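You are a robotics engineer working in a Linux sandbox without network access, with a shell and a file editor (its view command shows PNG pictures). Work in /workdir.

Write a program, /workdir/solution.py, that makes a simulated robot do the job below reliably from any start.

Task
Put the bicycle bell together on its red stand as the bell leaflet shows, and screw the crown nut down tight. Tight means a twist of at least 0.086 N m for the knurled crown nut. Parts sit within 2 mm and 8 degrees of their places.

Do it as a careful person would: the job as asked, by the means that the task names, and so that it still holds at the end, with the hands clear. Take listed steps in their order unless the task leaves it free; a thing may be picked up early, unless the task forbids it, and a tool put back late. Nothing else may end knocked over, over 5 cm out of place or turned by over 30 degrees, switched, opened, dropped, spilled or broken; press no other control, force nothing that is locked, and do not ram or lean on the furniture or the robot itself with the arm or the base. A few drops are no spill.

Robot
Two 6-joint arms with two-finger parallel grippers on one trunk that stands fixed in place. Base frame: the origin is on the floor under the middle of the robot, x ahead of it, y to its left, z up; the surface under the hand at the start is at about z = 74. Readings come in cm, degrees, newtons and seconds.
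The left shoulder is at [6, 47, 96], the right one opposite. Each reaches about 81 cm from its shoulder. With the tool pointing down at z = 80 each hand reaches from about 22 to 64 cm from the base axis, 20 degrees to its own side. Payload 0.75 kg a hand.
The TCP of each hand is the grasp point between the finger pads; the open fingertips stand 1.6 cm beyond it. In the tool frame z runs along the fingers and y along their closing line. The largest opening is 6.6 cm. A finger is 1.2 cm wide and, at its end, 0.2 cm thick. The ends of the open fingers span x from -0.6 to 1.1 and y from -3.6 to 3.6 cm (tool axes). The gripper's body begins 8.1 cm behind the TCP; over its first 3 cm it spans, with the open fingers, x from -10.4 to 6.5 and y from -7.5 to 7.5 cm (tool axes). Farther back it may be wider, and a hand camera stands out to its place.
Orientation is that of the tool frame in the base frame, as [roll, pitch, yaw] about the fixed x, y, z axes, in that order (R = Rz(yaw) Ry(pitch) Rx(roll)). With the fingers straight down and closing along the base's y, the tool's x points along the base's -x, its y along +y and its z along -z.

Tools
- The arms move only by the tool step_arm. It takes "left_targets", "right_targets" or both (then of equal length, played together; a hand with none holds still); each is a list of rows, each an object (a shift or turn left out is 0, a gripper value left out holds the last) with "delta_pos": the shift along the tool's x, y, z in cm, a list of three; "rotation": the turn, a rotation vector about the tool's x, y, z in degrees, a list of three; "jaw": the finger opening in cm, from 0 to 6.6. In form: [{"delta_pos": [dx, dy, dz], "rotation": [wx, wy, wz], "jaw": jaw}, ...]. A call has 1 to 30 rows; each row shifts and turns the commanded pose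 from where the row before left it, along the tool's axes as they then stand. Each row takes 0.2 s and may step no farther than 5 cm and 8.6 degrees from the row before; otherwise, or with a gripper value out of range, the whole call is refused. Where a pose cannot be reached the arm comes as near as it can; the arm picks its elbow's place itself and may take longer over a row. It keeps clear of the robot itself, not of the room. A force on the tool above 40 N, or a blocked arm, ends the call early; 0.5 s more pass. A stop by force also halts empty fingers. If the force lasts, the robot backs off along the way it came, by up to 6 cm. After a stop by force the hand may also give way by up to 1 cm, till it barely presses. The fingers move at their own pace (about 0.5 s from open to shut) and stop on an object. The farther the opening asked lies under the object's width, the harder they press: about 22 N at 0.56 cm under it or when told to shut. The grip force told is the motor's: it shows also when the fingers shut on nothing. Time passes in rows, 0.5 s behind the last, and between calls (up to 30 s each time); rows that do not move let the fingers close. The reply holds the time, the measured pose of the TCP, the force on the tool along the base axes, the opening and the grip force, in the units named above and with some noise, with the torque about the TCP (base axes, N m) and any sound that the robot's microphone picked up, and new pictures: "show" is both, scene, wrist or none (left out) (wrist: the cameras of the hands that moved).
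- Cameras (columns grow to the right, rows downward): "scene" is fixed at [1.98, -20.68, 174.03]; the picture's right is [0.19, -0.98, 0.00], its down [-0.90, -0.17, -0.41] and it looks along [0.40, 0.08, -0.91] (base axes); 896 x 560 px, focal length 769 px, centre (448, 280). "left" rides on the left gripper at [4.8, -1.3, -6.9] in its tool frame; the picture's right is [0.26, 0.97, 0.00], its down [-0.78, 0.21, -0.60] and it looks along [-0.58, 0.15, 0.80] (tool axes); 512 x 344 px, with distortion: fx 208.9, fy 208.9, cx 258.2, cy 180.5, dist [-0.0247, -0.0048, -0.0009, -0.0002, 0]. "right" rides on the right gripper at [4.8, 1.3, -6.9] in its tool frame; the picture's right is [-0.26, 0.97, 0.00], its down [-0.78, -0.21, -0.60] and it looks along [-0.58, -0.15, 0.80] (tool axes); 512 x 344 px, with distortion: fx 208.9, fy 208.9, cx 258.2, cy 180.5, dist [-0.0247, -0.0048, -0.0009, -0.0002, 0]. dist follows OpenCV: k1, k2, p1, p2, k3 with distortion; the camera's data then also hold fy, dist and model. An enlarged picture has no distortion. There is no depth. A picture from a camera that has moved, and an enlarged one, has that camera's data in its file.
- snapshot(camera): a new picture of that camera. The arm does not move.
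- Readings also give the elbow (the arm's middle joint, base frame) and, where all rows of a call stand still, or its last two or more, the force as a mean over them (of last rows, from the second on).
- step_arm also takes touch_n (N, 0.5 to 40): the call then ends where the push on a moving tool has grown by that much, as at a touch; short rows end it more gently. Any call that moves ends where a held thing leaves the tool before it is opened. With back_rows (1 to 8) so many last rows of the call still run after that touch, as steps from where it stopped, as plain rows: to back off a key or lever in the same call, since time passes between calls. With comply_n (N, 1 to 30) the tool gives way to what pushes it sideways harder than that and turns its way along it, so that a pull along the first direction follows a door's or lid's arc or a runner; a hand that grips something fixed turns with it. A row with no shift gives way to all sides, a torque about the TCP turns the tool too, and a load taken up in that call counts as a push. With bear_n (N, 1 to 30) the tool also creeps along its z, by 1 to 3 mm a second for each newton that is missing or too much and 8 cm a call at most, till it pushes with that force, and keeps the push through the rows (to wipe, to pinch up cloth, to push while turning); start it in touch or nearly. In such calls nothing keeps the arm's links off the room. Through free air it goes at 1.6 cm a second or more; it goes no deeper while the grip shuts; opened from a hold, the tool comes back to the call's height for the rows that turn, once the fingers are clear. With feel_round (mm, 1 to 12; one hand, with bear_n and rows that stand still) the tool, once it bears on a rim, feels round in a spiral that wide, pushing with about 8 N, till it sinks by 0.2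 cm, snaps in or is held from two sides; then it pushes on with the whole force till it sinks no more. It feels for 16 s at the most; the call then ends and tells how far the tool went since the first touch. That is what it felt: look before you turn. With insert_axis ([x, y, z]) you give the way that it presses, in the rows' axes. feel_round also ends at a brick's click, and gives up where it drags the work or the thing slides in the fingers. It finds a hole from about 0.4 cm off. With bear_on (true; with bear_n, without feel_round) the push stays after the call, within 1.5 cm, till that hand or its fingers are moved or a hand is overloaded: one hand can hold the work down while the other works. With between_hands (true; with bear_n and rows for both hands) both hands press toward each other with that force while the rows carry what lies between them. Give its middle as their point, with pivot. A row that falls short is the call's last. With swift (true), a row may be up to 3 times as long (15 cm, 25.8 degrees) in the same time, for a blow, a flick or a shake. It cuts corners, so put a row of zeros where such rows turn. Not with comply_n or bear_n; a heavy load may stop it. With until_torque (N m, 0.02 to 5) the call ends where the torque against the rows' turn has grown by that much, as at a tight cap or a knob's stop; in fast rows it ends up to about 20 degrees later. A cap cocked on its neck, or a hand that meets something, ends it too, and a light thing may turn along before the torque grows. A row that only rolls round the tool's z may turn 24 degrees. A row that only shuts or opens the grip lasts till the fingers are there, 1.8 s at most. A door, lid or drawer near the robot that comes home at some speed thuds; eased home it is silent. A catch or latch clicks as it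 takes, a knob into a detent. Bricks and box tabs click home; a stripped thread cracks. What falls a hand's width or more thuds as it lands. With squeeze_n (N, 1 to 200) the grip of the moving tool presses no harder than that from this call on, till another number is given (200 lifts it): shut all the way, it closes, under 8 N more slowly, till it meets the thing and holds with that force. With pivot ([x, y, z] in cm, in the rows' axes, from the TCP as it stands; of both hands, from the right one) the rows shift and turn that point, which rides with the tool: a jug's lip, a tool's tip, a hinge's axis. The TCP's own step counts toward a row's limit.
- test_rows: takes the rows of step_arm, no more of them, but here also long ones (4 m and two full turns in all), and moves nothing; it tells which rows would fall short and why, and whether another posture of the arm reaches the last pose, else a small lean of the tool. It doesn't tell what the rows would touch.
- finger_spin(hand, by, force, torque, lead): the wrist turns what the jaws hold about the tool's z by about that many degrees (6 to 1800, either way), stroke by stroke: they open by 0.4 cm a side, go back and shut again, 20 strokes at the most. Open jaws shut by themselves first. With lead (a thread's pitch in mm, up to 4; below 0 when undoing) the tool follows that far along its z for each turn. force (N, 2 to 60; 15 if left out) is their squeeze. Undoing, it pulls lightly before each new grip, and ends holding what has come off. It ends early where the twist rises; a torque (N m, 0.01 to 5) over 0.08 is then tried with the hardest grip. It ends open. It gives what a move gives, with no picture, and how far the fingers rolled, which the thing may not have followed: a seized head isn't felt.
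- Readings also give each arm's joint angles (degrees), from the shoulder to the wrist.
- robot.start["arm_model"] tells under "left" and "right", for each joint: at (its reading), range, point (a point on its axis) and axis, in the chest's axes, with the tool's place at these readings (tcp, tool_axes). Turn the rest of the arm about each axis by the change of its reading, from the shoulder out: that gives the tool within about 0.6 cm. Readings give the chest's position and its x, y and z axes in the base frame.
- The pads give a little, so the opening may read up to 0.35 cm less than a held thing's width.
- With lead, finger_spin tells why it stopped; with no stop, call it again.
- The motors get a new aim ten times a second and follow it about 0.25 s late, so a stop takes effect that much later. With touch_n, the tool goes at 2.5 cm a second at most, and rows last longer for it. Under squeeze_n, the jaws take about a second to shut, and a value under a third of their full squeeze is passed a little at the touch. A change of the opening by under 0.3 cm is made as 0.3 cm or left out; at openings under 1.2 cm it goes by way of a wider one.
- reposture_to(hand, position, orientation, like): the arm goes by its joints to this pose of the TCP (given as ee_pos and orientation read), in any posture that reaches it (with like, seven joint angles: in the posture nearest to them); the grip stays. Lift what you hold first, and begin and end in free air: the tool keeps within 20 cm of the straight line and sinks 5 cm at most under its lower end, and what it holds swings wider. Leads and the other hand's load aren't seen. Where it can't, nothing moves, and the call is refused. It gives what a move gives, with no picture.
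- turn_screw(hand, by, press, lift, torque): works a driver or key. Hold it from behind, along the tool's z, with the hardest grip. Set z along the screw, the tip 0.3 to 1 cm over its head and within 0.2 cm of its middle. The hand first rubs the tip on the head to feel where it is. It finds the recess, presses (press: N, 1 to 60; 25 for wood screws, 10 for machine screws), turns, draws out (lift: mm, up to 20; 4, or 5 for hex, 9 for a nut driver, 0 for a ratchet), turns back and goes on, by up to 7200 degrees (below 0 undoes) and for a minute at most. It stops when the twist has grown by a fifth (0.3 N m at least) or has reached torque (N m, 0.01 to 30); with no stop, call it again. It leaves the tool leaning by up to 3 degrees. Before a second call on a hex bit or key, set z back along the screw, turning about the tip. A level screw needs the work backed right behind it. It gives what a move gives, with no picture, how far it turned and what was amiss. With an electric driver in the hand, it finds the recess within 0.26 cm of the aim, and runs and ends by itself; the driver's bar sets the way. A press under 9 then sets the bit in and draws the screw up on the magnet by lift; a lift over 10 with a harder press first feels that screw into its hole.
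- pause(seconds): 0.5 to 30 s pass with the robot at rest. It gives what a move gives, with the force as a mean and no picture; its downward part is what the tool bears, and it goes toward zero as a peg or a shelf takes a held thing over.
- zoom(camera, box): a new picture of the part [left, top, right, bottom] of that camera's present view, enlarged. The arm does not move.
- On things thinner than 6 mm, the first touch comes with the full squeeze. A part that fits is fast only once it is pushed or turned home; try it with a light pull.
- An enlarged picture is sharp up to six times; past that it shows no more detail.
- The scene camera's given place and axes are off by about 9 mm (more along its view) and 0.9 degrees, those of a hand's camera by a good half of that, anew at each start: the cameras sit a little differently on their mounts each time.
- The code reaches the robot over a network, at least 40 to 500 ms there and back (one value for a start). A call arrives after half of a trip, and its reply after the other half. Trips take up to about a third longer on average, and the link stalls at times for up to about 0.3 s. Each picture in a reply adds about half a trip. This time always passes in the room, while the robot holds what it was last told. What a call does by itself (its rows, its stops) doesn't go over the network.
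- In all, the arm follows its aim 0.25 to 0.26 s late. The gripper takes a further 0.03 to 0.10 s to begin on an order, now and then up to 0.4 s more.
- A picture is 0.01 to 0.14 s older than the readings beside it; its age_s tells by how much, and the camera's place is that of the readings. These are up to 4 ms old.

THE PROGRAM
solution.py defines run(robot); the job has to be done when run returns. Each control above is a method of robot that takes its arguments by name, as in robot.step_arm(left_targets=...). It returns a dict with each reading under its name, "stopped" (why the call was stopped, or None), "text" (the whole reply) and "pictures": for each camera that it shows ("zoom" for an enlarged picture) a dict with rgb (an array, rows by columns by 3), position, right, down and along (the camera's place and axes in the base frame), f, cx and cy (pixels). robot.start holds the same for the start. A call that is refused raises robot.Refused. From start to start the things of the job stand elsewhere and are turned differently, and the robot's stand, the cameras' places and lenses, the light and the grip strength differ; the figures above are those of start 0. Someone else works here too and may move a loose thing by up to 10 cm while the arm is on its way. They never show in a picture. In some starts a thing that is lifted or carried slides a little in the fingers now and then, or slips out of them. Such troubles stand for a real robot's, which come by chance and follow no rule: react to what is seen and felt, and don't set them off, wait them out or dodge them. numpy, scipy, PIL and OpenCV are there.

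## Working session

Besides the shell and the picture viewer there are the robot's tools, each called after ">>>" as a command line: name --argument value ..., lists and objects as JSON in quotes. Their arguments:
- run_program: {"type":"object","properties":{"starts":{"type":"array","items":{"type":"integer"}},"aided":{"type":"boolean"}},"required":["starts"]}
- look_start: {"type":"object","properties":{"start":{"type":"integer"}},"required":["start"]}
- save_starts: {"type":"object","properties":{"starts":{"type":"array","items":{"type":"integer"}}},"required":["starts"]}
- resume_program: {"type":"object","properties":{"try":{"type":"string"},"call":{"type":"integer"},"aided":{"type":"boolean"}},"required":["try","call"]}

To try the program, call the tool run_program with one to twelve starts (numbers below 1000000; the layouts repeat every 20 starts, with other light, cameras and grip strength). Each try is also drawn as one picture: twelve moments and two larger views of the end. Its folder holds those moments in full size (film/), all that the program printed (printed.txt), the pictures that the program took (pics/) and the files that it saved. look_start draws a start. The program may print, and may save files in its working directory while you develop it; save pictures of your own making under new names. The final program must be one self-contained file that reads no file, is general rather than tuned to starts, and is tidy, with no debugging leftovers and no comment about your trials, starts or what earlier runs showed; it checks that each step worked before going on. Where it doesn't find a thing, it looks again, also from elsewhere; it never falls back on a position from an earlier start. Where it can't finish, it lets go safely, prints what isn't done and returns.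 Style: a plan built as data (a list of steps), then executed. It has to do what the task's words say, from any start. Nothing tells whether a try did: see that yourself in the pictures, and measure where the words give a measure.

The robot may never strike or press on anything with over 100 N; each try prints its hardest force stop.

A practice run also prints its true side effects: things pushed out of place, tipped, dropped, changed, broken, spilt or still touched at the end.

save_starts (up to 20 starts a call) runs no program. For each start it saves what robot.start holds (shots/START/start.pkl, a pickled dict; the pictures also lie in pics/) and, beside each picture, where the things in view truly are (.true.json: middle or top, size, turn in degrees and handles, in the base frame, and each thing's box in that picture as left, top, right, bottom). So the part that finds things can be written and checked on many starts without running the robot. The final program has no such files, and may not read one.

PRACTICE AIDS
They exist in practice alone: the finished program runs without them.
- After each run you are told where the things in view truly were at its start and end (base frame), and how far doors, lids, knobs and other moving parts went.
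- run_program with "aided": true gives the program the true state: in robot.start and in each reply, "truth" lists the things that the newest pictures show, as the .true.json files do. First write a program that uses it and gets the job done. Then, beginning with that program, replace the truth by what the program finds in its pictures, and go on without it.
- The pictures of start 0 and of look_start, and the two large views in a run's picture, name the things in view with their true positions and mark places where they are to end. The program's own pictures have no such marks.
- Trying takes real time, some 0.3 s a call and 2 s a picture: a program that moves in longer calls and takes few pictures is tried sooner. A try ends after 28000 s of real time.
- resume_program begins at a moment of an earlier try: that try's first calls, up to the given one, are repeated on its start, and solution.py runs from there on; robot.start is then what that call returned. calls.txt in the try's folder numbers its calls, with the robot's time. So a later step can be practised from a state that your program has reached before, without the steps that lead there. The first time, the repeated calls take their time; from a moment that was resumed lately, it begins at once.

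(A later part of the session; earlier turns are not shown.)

```bash
cd /workdir && cat dev/job.py dev/e14.py dev/e18.py dev/e19.py dev/ex.py
```

```text
# ---------------------------------------------------------------- handling the parts

SQUEEZE = 10
OPENING, NARROWEST = 0.6, 1.25


def crowding(clearance):
    return np.inf if clearance < 0.04 else (max(0.3 - clearance, 0) / 0.2) ** 2


def release_width(width):
    return min(max(width + OPENING, NARROWEST), WIDEST)


class Job:
    def __init__(self, robot):
        self.robot, self.room, self.parts = robot, Room(), make_parts()
        self.arms = [Arm(robot, hand) for hand in ('left', 'right')]
        self.active, self.fitted = None, []
        for part in self.parts.values():
            self.room.put(part, part.pose)

    def use(self, arm):
        """Only one arm is over the table at a time."""
        if self.active not in (None, arm):
            self.room.park(self.active)
        self.active = arm

    # Planning

    def seat(self, step):
        if step.name == 'spring':
            ear, stud = apply(self.parts['lever'].pose, (*EAR_PIN, 0)), np.array([*SPRING_PIN, 0])
            x, y, _ = stud - ear
            return spun(np.degrees(np.arctan2(y, x)), (ear + stud) * (0.5, 0.5, 0) + UP * step.place[2])
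        if step.base:
            rotor = spun(wrap(heading(self.parts[step.base].pose) - 90, 180))
            return pose(apply(rotor, step.place))
        return spun(step.yaw, step.place)

    def letting_go(self, hand, width, part, heights):
        """The cost of letting go at this pose of the hand or a little higher, and how much higher."""
        clearances = self.room.clearance(pose(np.outer(heights, UP)) @ hand, width, release_width(width), [part.name])
        return min((crowding(clearance) + 4 * height, height) for clearance, height in zip(clearances, heights))

    def best_grip(self, arm, part, targets, heights, limit=20.0):
        """The cheapest way for an arm to take a part to one of the targets: cost, grip's number and target."""
        holding = arm.load is part
        grips, widths = (inverse(arm.held)[None], [arm.width]) if holding else (part.grips, part.widths)
        placing = targets[:, None] @ grips
        costs = arm.strain(placing) + (arm.obliquity(placing) / 20) ** 2
        if not holding:
            costs += part.costs + 0.6 * arm.strain(part.pose @ grips)
        best, picks, places = (limit, None, None), {}, {}
        for target, grip in zip(*np.unravel_index(np.argsort(costs, axis=None), costs.shape)):
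            cost, width, hand = costs[target, grip], widths[grip], placing[target, grip]
            if cost >= best[0]:
                break
            if grip not in picks:
                picks[grip] = 0 if holding else crowding(self.room.clearance(
                    part.pose @ grips[grip, None], width, release_width(width + 0.3), [part.name])[0])
            if cost + picks[grip] < best[0]:
                key = tuple(np.round(hand[:3], 2).ravel())
                if key not in places:
                    places[key] = self.letting_go(hand, width, part, heights)[0]
                best = min(best, (cost + picks[grip] + places[key], grip, targets[target]), key=lambda way: way[0])
        return best

    # Looking

    def cover(self, view, but=None, drift=pose()):
        """All that may hide a thing in a picture."""
        near = [part.mesh.at(part.pose) for part in self.fitted if part is not but]
        meshes = [view.fingers, join([STAND, *near]).at(drift)]
        if self.active.load not in (None, but):
            meshes.append(self.active.load.mesh.at(view.hand @ self.active.held))
        return join(meshes)

    def look_at(self, arm, part, guess, spread):
        """Where the arm's camera sees a part that lies about at the guess."""
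        middle = apply(guess, part.middle)
        view = arm.picture(middle, 2.1 * part.radius + 4 * spread[0])
        covariance = np.diag(spread) ** 2 + WOBBLE
        match = best_fit(view, part.mesh, guess, covariance, 0.5, 4, cover=self.cover(view, part), pivot=middle)
        show(view, part.mesh.at(match.pose), '%s %.2f' % (part.name, match.score), view.fingers)  #D
        note('look', part.name, match.score, gap(match.pose, guess, middle))  #D
        return match

    def check_load(self, arm):
        """Measures how the part lies in the fingers."""
        part = arm.load
        view = arm.picture(apply(arm.pose @ arm.held, part.middle), 2.1 * part.radius + 0.6)
        view.camera = inverse(arm.palm)
        for spread in ((0.06, 0.04, 0.06, 2, 3, 2), (0.25, 0.1, 0.25, 6, 15, 8)):
            match = best_fit(view, part.mesh, arm.held, np.diag(spread) ** 2, 0.55, 3, cover=fingers(arm.jaw), pivot=np.zeros(3))
            if match.score > 0.4:
                break
        show(view, part.mesh.at(match.pose), 'held %.2f' % match.score, fingers(arm.jaw))  #D
        note('held', part.name, match.score, gap(match.pose, arm.held, np.zeros(3)), 'jaw', arm.jaw, arm.reply[arm.hand + '_grip_force'])  #D
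        if match.score > 0.25:
            arm.held = match.pose

    def drift(self, arm):
        """How far the arm's idea of the stand is off, in its present posture."""
        view = arm.picture(BELL - 0.8 * UP, 7.5)
        covariance = arm.doubt(arm.q, BELL) + 2 * WOBBLE
        match = best_fit(view, STAND, pose(), covariance, 0.5, 3, cover=self.cover(view), pivot=BELL)
        show(view, STAND.at(match.pose), 'stand %.2f' % match.score, self.cover(view))  #D
        note('drift', match.score, match.count, gap(match.pose, pose(), BELL))  #D
        return match.pose if match.score > 0.3 else pose()

    # Acting

    def pick(self, arm, part, grip):
        self.use(arm)
        hand, width = part.grips[grip], part.widths[grip]
        _LOG['tag'] = 'pick ' + part.name  #D
        self.room.go(arm, raised(part.pose @ hand, 3.0), WIDEST)
        seen = self.look_at(arm, part, part.pose, (0.2, 0.2, 0.1, 0.5, 0.5, 4)).pose
        arm.shift(raised(seen @ hand, 0.45), jaw=release_width(width + 0.3))
        arm.halt()
        seen = self.look_at(arm, part, seen, (0.05, 0.05, 0.05, 0.3, 0.3, 1)).pose
        arm.settle(seen @ hand, 0.07, 0.05)
        arm.held = inverse(arm.pose) @ seen
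        arm.grip(0, squeeze_n=SQUEEZE)
        arm.wait(1.0)
        note('gripped', part.name, arm.jaw, width, arm.reply[arm.hand + '_grip_force'], gap(inverse(arm.pose) @ seen, arm.held, np.zeros(3)))  #D
        arm.load, arm.width = part, width
        self.room.put(part, None)
        self.check_load(arm)  #D
        arm.shift(raised(arm.pose, 2.0), 0.15)
        arm.halt()
        self.check_load(arm)

    def release(self, arm):
        part, where = arm.load, arm.pose @ arm.held
        arm.grip(release_width(arm.width))
        arm.load = None
        self.room.put(part, where)

    def insert(self, arm, step):
        part = arm.load
        _LOG['tag'] = 'insert ' + part.name  #D
        targets = self.seat(step) @ about(2, all_round(part.turns))
        cost, _, target = self.best_grip(arm, part, targets, step.heights, 40)
        note('insert', part.name, cost)  #D
        above = np.array(step.tips) - apply(target, part.mouth)[2]
        self.room.go(arm, raised(target @ inverse(arm.held), above[0] + 0.8))
        drift = self.drift(arm)
        self.check_load(arm)
        goal, mouth = drift @ target @ inverse(arm.held), apply(arm.held, part.mouth)
        height = self.letting_go(target @ inverse(arm.held), arm.width, part, step.heights)[1]
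        note('q', arm.q, 'oblique', arm.obliquity(goal), 'release', height)  #D
        for tip in above:
            arm.settle(raised(goal, tip + 0.25), 0.04 if tip == above[-1] else 0.1, 0.1, mouth)
            self.drift(arm); arm.picture(apply(arm.pose, mouth), 3)  #D
            arm.settle(raised(goal, tip - 0.25), 0.06 if tip == above[-1] else 0.15, 0.06, mouth, slides=0 if tip == above[-1] else 2)
        held = arm.held; self.check_load(arm); arm.held = held  #D
        if step.name == 'nut': return  #D
        arm.settle(raised(goal, height), 0.15, 0.08, mouth, slides=2, rounds=15)
        held = arm.held; self.check_load(arm); arm.held = held  #D
        self.release(arm)
        arm.picture(apply(target, part.middle), 2.1 * part.radius + 1)  #D
        arm.shift(raised(arm.pose, max(10.5 - arm.pose[2, 3], 1.5)), 0.25)
        self.room.put(part, target)
        self.fitted.append(part)

    def inspect(self, arm, part):
        _LOG['tag'] = 'inspect ' + part.name  #D
        middle = apply(part.pose, part.middle)
        side = unit(middle * (1, 1, 0))
        self.room.go(arm, self.room.vantage(arm, middle, 14, lambda sight, q: 6 * np.abs(sight[:, 2] - 0.72) - 0.7 * sight @ side
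                                            + np.abs(q - arm.q).max(1) / 90), WIDEST)
        drift = self.drift(arm)
        match = self.look_at(arm, part, drift @ part.pose, (0.04, 0.04, 0.12, 2, 2, 5))
        where = inverse(drift) @ match.pose
        note('INSPECT', part.name, match.score, gap(where, part.pose, part.pose[:3, 3]))  #D
        self.room.put(part, where)


class Step:
    """A part, its place and yaw, the heights of the pin ends that its mouth has to pass, and how far it may drop."""

    def __init__(self, name, place, tips, yaw=0.0, base=None, drop=0.3):
        self.name, self.place, self.tips, self.yaw, self.base = name, np.array(place, float), tips, yaw, base
        self.heights = np.linspace(0.08, drop, 4)


PLAN = [
    Step('lever', (*LEVER_PIN, PLATE), [7.08], yaw=-136.3),
    Step('spring', (0, 0, 6.45), [7.07], base='lever'),
    Step('gear', (*GEAR_PIN, PLATE), [7.08], yaw=8.2, drop=0.5),
    Step('pinion', (0, 0, 6.49), [9.7, 8.75], yaw=12.9, drop=1.2),
    Step('rotor', (0, 0, 7.11), [9.7, 8.75], yaw=90, drop=0.6),
    Step('first ring', (0, 1.5, 7.36), [7.96], base='rotor'),
    Step('second ring', (0, -1.5, 7.36), [7.96], base='rotor'),
    Step('dome', (0, 0, 6.75), [9.7], drop=0.5),
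    Step('nut', (0, 0, 9.4), [9.7]),
]
def tiles(robot):
    out=[]
    for v0 in (140,280):
        for u0 in (150,374,598):
            p=robot.zoom(camera='scene',box=[u0,v0,u0+224,v0+140])['pictures']['zoom']; out.append(p)
    return out
def from_truth(part,t,S):
    off={'lever':46.3}.get(part.name,0)
    c=apply(spun(-off),part.cloud); c=(c.min(0)+c.max(0))/2
    w=pose(np.array(t['centre'])-S)@spun(t['yaw'])@pose(-c)@spun(-off)
    w[2,3]=floor(w[:3,3]) if w[2,3]<.5 else .9
    return w
NAMES={'thumb lever':'lever','return spring':'spring','chrome dome':'dome','knurled crown nut':'nut'}
def truth(job):
    T={t['name']:t for t in job.robot.start['truth']+job.robot.step_arm(left_targets=[{}],show='scene')['truth']}
    S=np.array(T['bell stand']['centre'])*(1,1,0)+(0,0,74.9)
    for k,n in NAMES.items():
        if k in T and job.parts[n] not in job.fitted: job.room.put(job.parts[n],from_truth(job.parts[n],T[k],S))
    return T,S
def run(robot):
    job=Job(robot)
    for a in job.arms: a.halt(); job.room.park(a)
    truth(job)
    for a in job.arms:
        _LOG['tag']='cal'; job.use(a); calibrate(a,job.room); note(a.errors); find_fingertips(a,job.room)
    for step in PLAN:
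        part=job.parts[step.name]
        try:
            targets=job.seat(step)@about(2,all_round(part.turns))
            ways=[(*job.best_grip(a,part,targets,step.heights),a) for a in job.arms]
            note('=====',step.name,[w[0] for w in ways])
            cost,grip,_,arm=min(ways,key=lambda w:w[0])
            if grip is None: continue
            job.pick(arm,part,grip); job.insert(arm,step)
            if step.name=='nut':
                pickle.dump([(a.errors,a.covariance,a.palm,a.held,a.aim,a.load is not None) for a in job.arms],open('state.pkl','wb')); break
            job.inspect(arm,part)
        except Setback as e:
            note('SETBACK',str(e)); print('setback',step.name,str(e)[:100])
            if arm.load: job.release(arm)
            arm.shift(raised(arm.pose,3))
def see(job,arm,z):
    nut,dome=job.parts['nut'],job.parts['dome']; d=job.drift(arm)
    m=job.look_at(arm,nut,d@pose((0,0,z)),(.03,.03,.12,.3,.3,5)); w=inverse(d)@m.pose
    m2=job.look_at(arm,dome,d@pose((0,0,6.7)),(.12,.12,.03,.5,.5,.01))
    note('NUT',w[:3,3],m.score,'DOME',(inverse(d)@m2.pose)[:3,3],m2.score); tr(arm.robot.snapshot(camera=arm.hand),'nut','dome')
    return m.pose[:3,3],w[2,3]
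def run(robot):
    job=restore(robot,1,'019_start1'); arm=job.active; nut=arm.load
    job.release(arm); arm.shift(raised(arm.pose,2)); job.room.put(nut,pose((0,0,9.4))); job.fitted.append(nut)
    z=9.4; p=np.array([0,0,z]); resisted=False
    job.room.go(arm,raised(arm.wrench(p+.42*UP,-155),2),2.6); arm.shift(raised(arm.wrench(p+.42*UP,-155),.3))
    for k in range(16):
        arm.spin((-10 if resisted else -155)-arm.q[5]-arm.errors[5],22); arm.halt()
        p,z=see(job,arm,z); p=p+.42*UP
        h=arm.wrench(p,-10)@pose((-.3,0,0)) if resisted else arm.wrench(p,-155)
        arm.settle(h,.07,.08,rounds=12); c=apply(inverse(arm.pose),p)
        aim,play=arm.chain.holding(arm.q); aim[1:3]+=.35*play[1:3]; arm.take_aim(aim)
        arm.grip(0,squeeze_n=200 if resisted else 8)
        if resisted:
            tw=[]
            for j in range(6): arm.spin(4,2); tw.append(arm.twist); note('   hard',arm.twist,arm.jaw,apply(arm.pose,c)-p)
            arm.halt(); resisted=np.mean(tw[2:])>.06
            if np.sort(tw)[-2]>.15: arm.grip(2.6); break
        else:
            for j in range(6):
                resisted=not arm.spin(52,11 if z>9.05 else 6,until_torque=.05); dp=apply(arm.pose,c)-p; note('   spun',arm.twist,arm.jaw,dp,resisted)
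                if resisted or abs(dp[2])>.2: break
        arm.grip(2.6)
    see(job,arm,z)
    arm.shift(raised(arm.pose,3)); job.room.park(arm)
def sees(arm, spot, reach):
    view = View(arm.lens, arm.camera_at(arm.q))
    points = spot + reach * np.c_[circle(8), np.zeros(8)]
    points = points[(np.abs(points[:, :2]) > (4.6, 6.6)).any(1) | (spot[2] > 1)]
    sight = view.eye - spot
    return (unit(sight)[2] > 0.8 and np.linalg.norm(sight) < 36 and view.inside(view.project(points)[0], 25).all()
            and not view.hidden(points, fingers(arm.jaw).at(arm.pose) + STAND).any())
def overlook(job, spot, distance):
    outward = unit(spot * (1, 1, 0)) * np.exp(-np.linalg.norm(spot[:2]) / 10)
    ways = []
    for arm in job.arms:
        cost = lambda sight, q: -6 * sight[..., 2] - 3 * sight @ outward + np.maximum(50 - q[..., 2], 0) / 40 + np.abs(q[..., 3:] - arm.q[3:]).max(-1) / 300
        hand = job.room.vantage(arm, spot, distance, cost)
        if hand is not None:
            ways.append((cost(unit((hand @ inverse(arm.palm))[:3, 3] - spot), arm.joints_for(hand)) + 0.5 * (arm is not job.active), arm, hand))
    _, arm, hand = min(ways, key=lambda way: way[0])
    job.use(arm); job.room.go(arm, hand, WIDEST); note('overlook', arm.hand, spot, arm.q, unit(arm.camera_at(arm.q)[:3, 3] - spot))
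    return arm
def run(robot):
    job=Job(robot)
    for a in job.arms: a.halt(); job.room.park(a)
    T={t['name']:t for t in robot.start['truth']+robot.snapshot(camera='scene')['truth']}
    for a in job.arms:
        _LOG['tag']='cal'; job.use(a); calibrate(a,job.room); note(a.errors); find_fingertips(a,job.room)
    spots=np.array([(x,y,0.) for x in range(-18,15,8) for y in range(-34,23,8)]); hint=np.array([-4,-18,0])
    while len(spots):
        free=np.array([sees(job.active,s,6) for s in spots]); k=np.argmin(np.linalg.norm(spots-hint,axis=1)-15*free)
        if not free[k]: overlook(job,spots[k],27)
        _LOG['tag']='cell %d %d'%tuple(spots[k][:2]); job.active.picture(spots[k],17.5); spots=np.delete(spots,k,0)
        if not free[k]: T={**{t['name']:t for t in robot.snapshot(camera=job.active.hand)['truth']},**T}
    S=np.array(T['bell stand']['centre'])*(1,1,0)+(0,0,74.9); pickle.dump((T,S),open('truth.pkl','wb'))
    for k,n in NAMES.items():
        if k in T:
            p=np.array(T[k]['centre'])-S; arm=overlook(job,p,17); _LOG['tag']='close '+n; arm.picture(p,2.1*job.parts[n].radius+1.5)
            T[k+' late']=[t for t in robot.snapshot(camera=arm.hand)['truth'] if t['name']==k]
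    pickle.dump((T,S),open('truth.pkl','wb'))
NAMES={'thumb lever':'lever','return spring':'spring','chrome dome':'dome','knurled crown nut':'nut'}
def tiles(robot):
    out=[]
    for v0 in (140,280):
        for u0 in (150,374,598):
            p=robot.zoom(camera='scene',box=[u0,v0,u0+224,v0+140])['pictures']['zoom']; out.append(p)
    return out
def from_truth(part,t,S):
    off={'lever':46.3}.get(part.name,0)
    c=apply(spun(-off),part.cloud); c=(c.min(0)+c.max(0))/2
    w=pose(np.array(t['centre'])-S)@spun(t['yaw'])@pose(-c)@spun(-off)
    w[2,3]=floor(w[:3,3]) if w[2,3]<.5 else .9
    return w
NAMES={'thumb lever':'lever','return spring':'spring','chrome dome':'dome','knurled crown nut':'nut'}
def truth(job):
    T={t['name']:t for t in job.robot.start['truth']+job.robot.step_arm(left_targets=[{}],show='scene')['truth']}
    S=np.array(T['bell stand']['centre'])*(1,1,0)+(0,0,74.9)
    for k,n in NAMES.items():
        if k in T and job.parts[n] not in job.fitted: job.room.put(job.parts[n],from_truth(job.parts[n],T[k],S))
    return T,S

def restore(robot,start,run):
    class R: pass
    R.start=pickle.load(open('/workdir/shots/%d/start.pkl'%start,'rb'))
    job=Job(R); job.robot=robot; r=robot.pause(seconds=.5)
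    for a,(e,c,p,h,aim,ld) in zip(job.arms,pickle.load(open('/workdir/runs/%s/state.pkl'%run,'rb'))):
        a.robot=robot; a.errors,a.covariance,a.palm,a.held,a.aim=e,c,p,h,aim; a.read(r)
        if ld: a.load=job.parts['nut']; a.width=1.6; job.active=a
    for step in PLAN[:-1]:
        p=job.parts[step.name]; job.room.put(p,job.seat(step)); job.fitted.append(p)
    return job
def tr(r,*names):
    for t in r.get('truth',[]):
        if any(n in t['name'] for n in names): note('      truth',{k:v for k,v in t.items() if k not in('box','size')})
```

```bash
cd /workdir && cat dev/e17.py fake.py t0.py t2.py t3.py t4.py t5.py sh.py; ls runs | tail -30; ls runs/028_start202 | head -30
```

```text
def nutlook(job,arm,z):
    nut=job.parts['nut']; d=job.drift(arm)
    best=max((job.look_at(arm,nut,d@spun(y,(0,0,z)),(.02,.02,.12,.5,.5,5)) for y in (0,)),key=lambda m:m.score)
    w=inverse(d)@best.pose; note('NUT',w[:3,3],heading(w),slant(w),best.score); return w,d
def state(arm,tag):
    r=arm.reply; z=(arm.chain.root@arm.chain.forward(arm.q))[:3,2]
    note(tag,'q6 %.2f lag %.2f twist %.3f'%(arm.q[5],arm.aim[5]-arm.q[5],z@r[arm.hand+'_moment']),'F',np.array(r[arm.hand+'_contact_force']),'jaw',arm.jaw,r[arm.hand+'_grip_force'],r['stopped'],[l for l in r['text'].split('\n') if 'sound' in l.lower() or 'crack' in l.lower()])
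def spin(arm,by,rate,**o):
    n=int(np.ceil(abs(by)/rate)); aims=arm.aim+np.outer(np.arange(1,n+1)/n*by,np.eye(6)[5])
    arm.read(arm.robot.step_arm(**{arm.hand+'_targets':[{'rotation':[0,0,by/n]}]*n},**o)); arm.aim=aims[-1]
    return arm.reply['stopped']
def run(robot):
    job=restore(robot,1,'019_start1'); arm=job.active; nut=arm.load
    g=arm.pose; mouth=apply(arm.held,nut.mouth)
    job.release(arm); arm.shift(raised(arm.pose,2)); job.room.put(nut,pose((0,0,9.4))); job.fitted.append(nut)
    z=9.4
    root,mount=arm.links(arm.errors); tool=inverse(mount@arm.palm)
    out=np.degrees(np.arctan2(-arm.shoulder[1],-arm.shoulder[0]))
    def hand(z,tilt,spin): return pose((0,0,z))@about(2,out)@about(1,-tilt)@DOWN@about(2,spin)@pose((0,0,-1.6))@inverse(tool)
    for tilt in range(0,30):
        if arm.joints_for(hand(z+.4,tilt,0))[2]>42: break
    h=hand(z+.4,tilt,-155); note('tilt',tilt,arm.joints_for(h))
    job.room.go(arm,raised(h,2),2.6); w,d=nutlook(job,arm,z)
    arm.shift(raised(d@h,.3)); stop=None
    def regrip(sp):
        h=d@hand(max(z+.25,9.25),tilt,sp); arm.settle(h,.08,.1,rounds=12)
        aim,play=arm.chain.holding(arm.q); aim[1:3]+=.6*play[1:3]; arm.take_aim(aim)
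        arm.grip(0,squeeze_n=10); state(arm,'gripped'); return apply(arm.pose@tool,(0,0,1.6))
    for k in range(10):
        z=w[2,3]; p0=regrip(-155)
        for j in range(4):
            stop=spin(arm,77,11,until_torque=.05); dp=apply(arm.pose@tool,(0,0,1.6))-p0; state(arm,' spun %s'%dp)
            if stop: break
            if dp[2]>.25 and j<3: arm.grip(2.6); p0=regrip(-155+77*(j+1))
        if stop:
            tr(robot.snapshot(camera=arm.hand),'nut'); arm.halt(); arm.wait(.5); state(arm,'halted')
        arm.grip(2.6); spin(arm,-155-arm.aim[5],22); arm.halt(); state(arm,'back')
        w,d=nutlook(job,arm,z); tr(robot.snapshot(camera=arm.hand),'nut')
        if stop and w[2,3]<9.07: break
    z=w[2,3]+.15; spin(arm,90,22); regrip(-65); arm.grip(0,squeeze_n=200); state(arm,'hard')
    for j in range(30):
        spin(arm,5.,2.5); tw=[]
        for i in range(2):
            r=arm.reply; tw.append((arm.chain.root@arm.chain.forward(arm.q))[:3,2]@r[arm.hand+'_moment']); arm.wait(.6)
        state(arm,'  more %s'%np.array(tw))
        if j%3==2: tr(robot.snapshot(camera=arm.hand),'nut','stand')
        if 'crack' in arm.reply['text']: break
    arm.halt(); state(arm,'halted'); arm.grip(2.6); w,d=nutlook(job,arm,z)
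    arm.shift(raised(arm.pose,3)); job.room.park(arm)
# planner check on the true layouts, with nominal calibration
import pickle,numpy as np,os,json,glob,sys,time
os.makedirs('/tmp/w',exist_ok=True); os.chdir('/tmp/w')
exec(open('/workdir/solution.py').read())
for s in map(int,sys.argv[1:]):
    class R: start=pickle.load(open('/workdir/shots/%d/start.pkl'%s,'rb'))
    T={}
    for f in sorted(glob.glob('/workdir/shots/%d/pics/*.true.json'%s)):
        d=json.load(open(f)); d=d if isinstance(d,list) else d.get('things',d)
        for t in d: T.setdefault(t['name'],t)
    S=np.array(T['bell stand']['centre'])*(1,1,0)+(0,0,74.9)
    job=Job(R)
    for a in job.arms: a.errors[12:15]=WORKPLACE-S
    for k,n in NAMES.items():
        if k in T: job.room.put(job.parts[n],from_truth(job.parts[n],T[k],S))
    print('start',s,S[:2])
    for step in PLAN:
        part=job.parts[step.name]; t=time.time()
        if part.pose is None: continue
        targets=job.seat(step)@about(2,all_round(part.turns))
        ways=[(*job.best_grip(a,part,targets,step.heights),a) for a in job.arms]
        cost,grip,tg,arm=min(ways,key=lambda w:w[0])
        if grip is None: print('  ',step.name,'NONE %.1fs'%(time.time()-t))
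        else:
            h=tg@part.grips[grip]
            print('   %-11s'%step.name,np.round([w[0] for w in ways],1),'w',part.widths[grip],'pick',arm.joints_for(part.pose@part.grips[grip]).round().astype(int),'place',arm.joints_for(h).round().astype(int),'obl %d tilt %d'%(arm.obliquity(h),180-slant(h)),np.round(job.letting_go(h,part.widths[grip],part,step.heights),2),'%.1fs'%(time.time()-t))
        job.room.put(part,targets[0])
import os,sys; sys.path.insert(0,'/workdir')
from m import *
os.makedirs('/tmp/w',exist_ok=True)
for f in ('dbg','arm','kit','find','room','cal','job'): exec(open('/workdir/dev/%s.py'%f).read())
def note(*a): print(*['%.3f'%x if isinstance(x,float) else x for x in a])
def show(*a): pass
P=make_parts()
def inhand(v):
    w=View(v.d,inverse(v.hand)@v.camera); w.n=v.n; w.jaw=v.jaw; return w
LOG=_LOG
from t0 import *
NAMES={'thumb lever':'lever','return spring':'spring','chrome dome':'dome','knurled crown nut':'nut'}
RUNS=[202,209,210,211,214,215,216,217,219]
def load(s):
    T,S=pickle.load(open('runs/028_start%d/truth.pkl'%s,'rb')); V=views('runs/028_start%d'%s)
    for v in V.values(): v.fingers=fingers(v.jaw).at(v.hand)
    cells=[v for v in V.values() if v.tag.startswith('cell')]
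    for v in cells: v.spot=np.array([*map(float,v.tag.split()[1:]),0.])
    return {n:(np.array(T[k]['centre'])-S,T[k]['tilt'],T[k]['yaw']) for k,n in NAMES.items() if k in T},cells,{v.tag[6:]:v for v in V.values() if v.tag.startswith('close')}
from t2 import *
SUPPORTS0=pin(0.6, 0, 0.8, 0, (3.0, -20.55))
for s in map(int,sys.argv[1:]):
    T,cells,close=load(s); out=[]
    for n in T:
        t=time.time(); R=[]
        for v in cells:
            m,p=scan(v,P[n],v.spot,4.2,.06,join([v.fingers,STAND,SUPPORTS0,*[P[k].mesh.at(h) for k,h in HOMES.items()]])); R.append((m[0],apply(p[0],P[n].middle),slant(p[0])))
        good=[r for r in R if np.linalg.norm((r[1]-T[n][0])[:2])<1.2]; bad=sorted([r for r in R if np.linalg.norm((r[1]-T[n][0])[:2])>2+P[n].radius],key=lambda r:-r[0])
        g=max(good,key=lambda r:r[0]) if good else (0,0,0)
        print(s,'%-6s %.2f tilt %d/%d |'%(n,g[0],g[2],T[n][1]),*['%.2f (%d %d)'%(r[0],*r[1][:2].round()) for r in bad[:4]],'%.0fs'%(time.time()-t),len(P[n].sketchbook.poses),flush=True)
from t2 import *
ims=[]
for s in map(int,sys.argv[2:]):
    T,cells,close=load(s)
    for n,v in close.items():
        t=time.time(); p=T[n][0]; spot=np.array([p[0]+.2,p[1]-.1,floor(p)])
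        m=recognise(v,P[n],spot,.8,.025,v.fingers,8); M=sorted(LOG['matches'],key=lambda m:-(m.score-.1)*m.count**.5)
        print(s,'%-6s %.2f n%d tilt %d/%d'%(n,m.score,m.count,slant(m.pose),T[n][1]),(apply(m.pose,P[n].middle)-p).round(2),'|',*['%.2f n%d t%d,'%(k.score,k.count,slant(k.pose)) for k in M if P[n].apart(k.pose,m.pose)>20][:3],'%.1fs'%(time.time()-t),flush=True)
from t2 import *
for s in map(int,sys.argv[1:]):
    T,cells,close=load(s); out=[]
    for n in T:
        t=time.time(); R=[]
        for v in cells:
            m=recognise(v,P[n],v.spot,4.2,.06,join([v.fingers,STAND,pin(0.6, 0, 0.8, 0, (3.0, -20.55)),*[P[k].mesh.at(h) for k,h in HOMES.items()]]),2)
            R.append((m.score,apply(m.pose,P[n].middle),m.count))
        good=[r for r in R if np.linalg.norm((r[1]-T[n][0])[:2])<1.2]; bad=sorted([r for r in R if np.linalg.norm((r[1]-T[n][0])[:2])>2+P[n].radius],key=lambda r:-r[0])
        g=max(good,key=lambda r:r[0]) if good else (0,0,0)
        near=lambda p:[k[0] for k in T if np.linalg.norm((p-T[k][0])[:2])<3.3]
        print(s,'%-6s %.2f n%d|'%(n,g[0],g[2]),*['%.2f n%d (%d %d)%s'%(r[0],r[2],*r[1][:2].round(),''.join(near(r[1]))) for r in bad[:5]],'%.0fs'%(time.time()-t),flush=True)
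# sheet of a run's s###.jpg overlays: sh.py run first last [cols] [scale]
import sys,cv2,numpy as np,glob
run=sys.argv[1]; F=sorted(glob.glob('runs/%s/s[0-9][0-9][0-9].jpg'%run))
idx=[]
for a in sys.argv[2].split(','):
    if '-' in a[1:]: i,j=a.split('-'); idx+=range(int(i),int(j)+1)
    else: idx.append(int(a))
cols=int(sys.argv[3]) if len(sys.argv)>3 else 4; w=int(sys.argv[4]) if len(sys.argv)>4 else 480
ims=[]
for i in idx:
    if i>len(F): break
    im=cv2.imread(F[i-1 if i>0 else i]); im=(255*(im/255.)**.75).astype(np.uint8); im=cv2.resize(im,(w,w*346//512),interpolation=cv2.INTER_AREA)
    cv2.putText(im,'s%d'%i,(4,im.shape[0]-6),0,.5,(255,255,0),1,cv2.LINE_AA); ims.append(im)
ims+=[np.zeros_like(ims[0])]*(-len(ims)%cols)
cv2.imwrite('pics/a.png',np.vstack([np.hstack(ims[i:i+cols]) for i in range(0,len(ims),cols)])); print(len(F))
019_start3
020_start1
021_start1
022_start102
022_start105
022_start107
022_start108
022_start109
022_start110
022_start112
022_start114
022_start115
022_start116
022_start117
022_start119
023_start1
024_start1
025_start1
026_start1
027_start1
028_start202
028_start207
028_start209
028_start210
028_start211
028_start214
028_start215
028_start216
028_start217
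028_start219
calls.txt
film
film.png
log.txt
pics
printed.txt
s001.jpg
s002.jpg
s003.jpg
s004.jpg
s005.jpg
s006.jpg
s007.jpg
s008.jpg
s009.jpg
s010.jpg
s011.jpg
s012.jpg
s013.jpg
s014.jpg
s015.jpg
s016.jpg
s017.jpg
s018.jpg
s019.jpg
s020.jpg
s021.jpg
s022.jpg
s023.jpg
s024.jpg
```

View /workdir/start0/pics/000_scene.png

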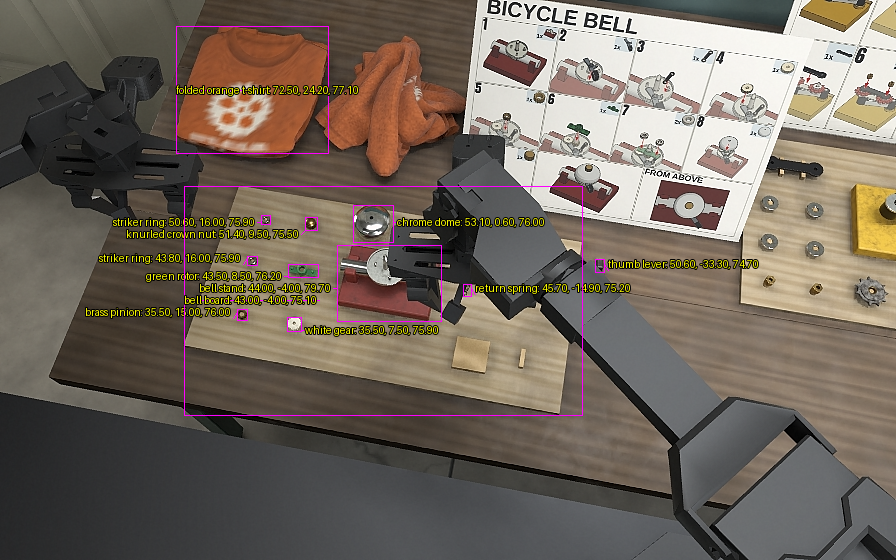

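```bash
cd /workdir && cat m.py; sed -n 1,200p runs/019_start1/log.txt | cut -c1-190 | grep -v learn | sed -n 1,95p
```

```text
from tools import *
def sheet(ims,cols,out='pics/a.png'):
    h,w=ims[0].shape[:2]; ims=list(ims)+[np.zeros_like(ims[0])]*(-len(ims)%cols)
    cv2.imwrite(out,np.vstack([np.hstack(ims[i:i+cols]) for i in range(0,len(ims),cols)]))
def lab(im,t):
    im=np.ascontiguousarray(im); cv2.putText(im,t,(4,16),0,.55,(0,255,255),1,cv2.LINE_AA); return im
def gam(im,g): return (255*(im/255.)**g).astype(np.uint8)
if __name__=='__main__':
    ims=[]
    for r in sys.argv[3:]:
        for v in views('runs/'+r).values():
            if v.tag in sys.argv[1].split(','): ims.append(lab(gam(v.rgb[:,:,::-1],float(sys.argv[2])),'%s %d %s'%(r,v.n,v.tag)))
    sheet(ims,4 if len(ims)>9 else 3)
def rect(v,T,ext,k=150,g=.7,step=.5):
    """picture of the plane z=0 of pose T; ext=(x0,x1,y0,y1)"""
    x0,x1,y0,y1=ext; X,Y=np.meshgrid(np.arange(x0,x1,1/k),np.arange(y1,y0,-1/k))
    uv=v.project(apply(T,np.stack([X,Y,0*X],-1).reshape(-1,3)))[0].reshape(*X.shape,2).astype(np.float32)
    im=gam(cv2.remap(v.rgb[:,:,::-1],uv,None,cv2.INTER_CUBIC),g)
    for x in np.arange(np.ceil(x0/step)*step,x1,step):
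        for y in np.arange(np.ceil(y0/step)*step,y1,step): cv2.drawMarker(im,(int((x-x0)*k),int((y1-y)*k)),(0,0,255) if x or y else (255,0,0),0,7)
        cv2.putText(im,'%g'%x,(int((x-x0)*k)-8,im.shape[0]-4),0,.4,(255,0,0))
    for y in np.arange(np.ceil(y0/step)*step,y1,step): cv2.putText(im,'%g'%y,(2,int((y1-y)*k)+4),0,.4,(255,0,0))
    return im
def tri(items):
    A=np.zeros((3,3)); b=np.zeros(3)
    for v,p in items:
        d=unit(v.rays(p)); M=np.eye(3)-np.outer(d,d); A+=M; b+=M@v.eye
    return np.linalg.solve(A,b)
[19 1] stand? [-1.258  0.831  0.   ] 0.477
[70 4] [-0.283 -0.43   0.239  0.778 -0.63  -3.637  0.108 -0.501 -0.743  0.311  0.073 -0.186 -0.106 -0.964 -0.317 -0.028  0.029 -0.071]
[80 4] fingers [-0.157  0.545  0.837 -0.123 -0.524  0.495] [0.952 0.901 0.91  0.943]
[92 4] stand? [-0.546  1.992  0.   ] 0.524
[140 6] [-0.306  0.235 -0.02   1.231 -0.28   2.835  0.369 -0.128 -0.324 -0.18  -0.095  0.247 -0.082 -1.083  0.096 -0.142 -0.196 -0.077]
[150 6] fingers [-0.374  0.142  0.276  0.042 -0.196 -0.14 ] [0.952 0.846 0.85  0.937]
[150 6] ===== lever [7.002 3.252]
[158 7] look lever 0.453 [-0.138 -0.004  0.092  0.014 -0.001 -0.053]
[162 7] look lever 0.512 [ 0.007 -0.017  0.012  0.02  -0.027 -0.001]
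[163 7]    settled 1 slides left 3 aims 0 s 1 [-0.057  0.027 -0.015 -0.173 -0.029  0.207]
[166 7] gripped lever 1.440 1.490 8.900 [ 0.116 -0.032 -0.218 -0.035  0.041  0.067]
[166 7] held lever 0.457 [ 0.051  0.008 -0.016  0.768 -0.32   1.254] jaw 1.440 8.900
[170 7] held lever 0.536 [ 0.014  0.02  -0.049 -0.128  0.491  0.022] jaw 1.440 9.100
[170 7] insert lever 2.867
[189 8] drift 0.621 721.600 [-0.018 -0.004  0.028 -0.096 -0.017  0.012]
[189 8] held lever 0.483 [ 0.009  0.016 -0.015 -0.011  0.6   -0.026] jaw 1.440 9.300
[189 8] q [ 55.825  53.301  44.815  -6.854  83.421 -81.586] oblique 23.485 release 0.080
[194 8]    settled 3 slides left 3 aims 1 s 4 [-0.034  0.01  -0.023 -0.081  0.284  0.013]
[194 8] drift 0.636 676.400 [-0.023  0.001  0.02  -0.101 -0.022  0.013]
[222 8]    settled 15 slides left 0 aims 4 s 27 [-0.003 -0.009 -0.049 -0.091  0.276 -0.079]
[222 8] held lever 0.485 [ 0.007  0.005 -0.017  0.242 -0.205  0.19 ] jaw 1.440 9.400
[223 8]    settled 1 slides left 1 aims 0 s 1 [ 0.002 -0.049  0.041  0.039  0.09  -0.075]
[223 8] held lever 0.545 [ 0.006  0.005 -0.019  0.415 -0.295  0.09 ] jaw 1.440 9.200
[233 8] drift 0.604 746.200 [-0.019  0.019  0.052  0.105 -0.037 -0.142]
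[233 8] look lever 0.531 [-0.033  0.005 -0.007  3.083 -2.631 -0.477]
[233 8] INSPECT lever 0.531 [ 0.006  0.041  0.046  3.089 -2.625 -0.474]
[233 9] ===== spring [ 9.108 20.   ]
[249 9] look spring 0.423 [ 0.032  0.017 -0.032 -0.088  0.028 -0.53 ]
[253 9] look spring 0.337 [-0.014 -0.011 -0.045  0.031 -0.046 -0.278]
[258 9]    settled 3 slides left 3 aims 1 s 4 [-0.013  0.03  -0.008  0.097  0.025  0.141]
[263 9] gripped spring 0.460 2.700 10.800 [-0.01  -0.009  0.07   0.057 -0.122 -0.121]
[263 9] held spring 0.475 [-0.107  0.02  -0.058  0.539 -1.406 -2.43 ] jaw 0.460 10.800
[267 9] held spring 0.555 [ 0.001  0.002  0.    -0.011  0.008  0.003] jaw 0.460 10.400
[267 9] insert spring 4.262
[284 10] drift 0.487 234.200 [-0.007 -0.025 -0.02   0.053  0.003 -0.008]
[284 10] held spring 0.136 [ 0.521 -0.233  0.087 -4.294 -4.947  1.508] jaw 0.460 11.400
[284 10] q [ -47.774   53.998   45.2    -11.281   72.002 -128.922] oblique 15.405 release 0.300
[293 10]    settled 6 slides left 2 aims 2 s 8 [-0.006  0.001 -0.084  0.021 -0.04  -0.039]
[293 11] drift 0.525 258.400 [-0.    -0.007 -0.023  0.057  0.005  0.009]
[329 11]    settled 20 slides left 0 aims 6 s 36 [-0.049  0.029 -0.041  0.027 -0.054  0.003]
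[329 11] held spring 0.159 [  0.47   -0.149   0.361   0.716 -10.604   0.081] jaw 0.460 11.200
[333 11]    settled 2 slides left 2 aims 1 s 3 [-0.039  0.023 -0.028  0.041 -0.109 -0.017]
[333 11] held spring 0.147 [ 0.465 -0.101  0.342 -0.083  0.584 -0.414] jaw 0.460 11.100
[347 11] drift 0.585 506.800 [ 0.009 -0.03  -0.022  0.021 -0.097 -0.097]
[347 11] look spring 0.080 [ 0.031 -0.069 -0.069 -0.143 -0.081  5.869]
[347 11] INSPECT spring 0.080 [ 0.031 -0.069 -0.069 -0.133 -0.079  5.869]
[347 12] ===== gear [1.311 1.789]
[355 12] look gear 0.711 [ 0.072  0.012 -0.111 -0.021 -0.083 -0.317]
[359 12] look gear 0.702 [ 0.014  0.001 -0.007 -0.035 -0.019  0.023]
[380 12]    settled 12 slides left 2 aims 2 s 21 [-0.047  0.004 -0.001  0.138  0.02   0.104]
[383 12] gripped gear 1.630 1.870 9.700 [ 0.014 -0.007  0.036 -0.077  0.084  0.057]
[383 12] held gear 0.692 [ 0.079  0.     0.017 -0.065 -0.112 -0.398] jaw 1.630 9.700
[387 12] held gear 0.677 [-0.004 -0.001  0.009  0.04  -0.174 -0.027] jaw 1.630 9.200
[387 12] insert gear 1.426
[398 13] drift 0.593 551.800 [-0.032  0.003 -0.02  -0.063 -0.008 -0.367]
[398 13] held gear 0.743 [-0.001  0.004 -0.004 -0.258 -0.189 -0.096] jaw 1.620 9.400
[398 13] q [ -45.823   40.61    70.938  -11.504   53.039 -143.325] oblique 11.502 release 0.080
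[420 13]    settled 12 slides left 3 aims 3 s 21 [ 0.023 -0.008 -0.047  0.157 -0.114  0.438]
[420 13] drift 0.599 567.400 [-0.024  0.015 -0.023 -0.011  0.041 -0.347]
[453 13]    settled 18 slides left 0 aims 5 s 33 [-0.016  0.037 -0.036  0.252 -0.094  0.475]
[453 13] held gear 0.739 [-0.003  0.012  0.008 -0.138 -0.055 -0.452] jaw 1.620 9.100
[454 13]    settled 1 slides left 1 aims 0 s 1 [-0.032 -0.025 -0.015  0.148  0.201 -0.026]
[454 13] held gear 0.742 [-0.005  0.016  0.012  0.069 -0.089 -0.41 ] jaw 1.620 8.800
[463 13] drift 0.511 394.000 [-0.049  0.047 -0.068 -0.114 -0.054 -0.131]
[463 13] look gear 0.666 [ 0.001 -0.027  0.006 -5.472  3.43  -0.848]
[463 13] INSPECT gear 0.666 [-0.023 -0.065  0.008 -5.481  3.419 -0.836]
[463 14] ===== pinion [ 2.061 20.   ]
[477 14] look pinion 0.517 [ 0.097  0.029 -0.124 -0.111 -0.088 -0.424]
[481 14] look pinion 0.586 [-0.013 -0.006 -0.033 -0.079 -0.045  0.085]
[482 14]    settled 1 slides left 3 aims 0 s 1 [ 0.001  0.037 -0.023 -0.11  -0.004 -0.099]
[486 14] gripped pinion 1.100 1.320 10.200 [ 0.149 -0.017 -0.     0.043  0.242 -0.247]
[486 14] held pinion 0.568 [ 0.073  0.005  0.004 -0.007  0.101 -0.164] jaw 1.100 10.200
[489 14] held pinion 0.591 [ 0.013 -0.008 -0.02  -0.107 -0.019  0.111] jaw 1.100 9.900
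[489 14] insert pinion 1.727
[503 15] drift 0.557 327.200 [-0.007 -0.036 -0.001 -0.081 -0.023 -0.152]
[503 15] held pinion 0.698 [-0.003 -0.001 -0.006  0.011 -0.119 -0.11 ] jaw 1.100 10.100
[503 15] q [ -45.233   44.897   58.276  -14.991   64.8   -127.584] oblique 11.966 release 0.080
[504 15]    settled 1 slides left 3 aims 0 s 1 [-0.026 -0.013 -0.025  0.086  0.205  0.116]
[504 15] drift 0.583 379.400 [ 0.005 -0.038  0.034 -0.084  0.044 -0.166]
[506 15]    settled 1 slides left 1 aims 0 s 1 [ 0.011  0.002  0.045 -0.041  0.072  0.227]
[510 15]    settled 3 slides left 3 aims 1 s 4 [-0.016 -0.003  0.032 -0.028  0.071 -0.054]
[510 15] drift 0.575 342.400 [-0.008 -0.028 -0.008 -0.086  0.051 -0.129]
[546 15]    settled 20 slides left 0 aims 6 s 36 [-0.004  0.013 -0.056 -0.092 -0.187 -0.011]
[546 15] held pinion 0.661 [-0.002  0.     0.003  0.036 -0.011 -0.018] jaw 1.100 10.400
[547 15]    settled 1 slides left 1 aims 0 s 1 [ 0.034  0.036 -0.038  0.147 -0.017  0.05 ]
[547 15] held pinion 0.606 [-0.054  0.008 -0.028 -0.563 -3.444 -0.356] jaw 1.100 9.600
[557 15] drift 0.583 472.200 [ 0.055  0.015  0.004 -0.037 -0.225 -0.168]
[557 15] look pinion 0.521 [ 0.027  0.004  0.07   5.463  1.295 -0.592]
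[557 15] INSPECT pinion 0.521 [ 0.02   0.034  0.071  5.457  1.312 -0.612]
[557 15] ===== rotor [ 0.929 20.   ]
[564 16] look rotor 0.569 [ 0.06  -0.034 -0.046  0.026 -0.018 -0.29 ]
[568 16] look rotor 0.581 [-0.004 -0.013 -0.003  0.011 -0.02   0.072]
[580 16]    settled 7 slides left 3 aims 2 s 11 [-0.037 -0.052 -0.008  0.009  0.055  0.116]
[584 16] gripped rotor 1.300 1.350 8.700 [ 0.021  0.004  0.017 -0.067  0.136  0.101]
[584 16] held rotor 0.576 [ 0.008 -0.052 -0.002 -0.312 -0.228 -0.314] jaw 1.300 8.700
```

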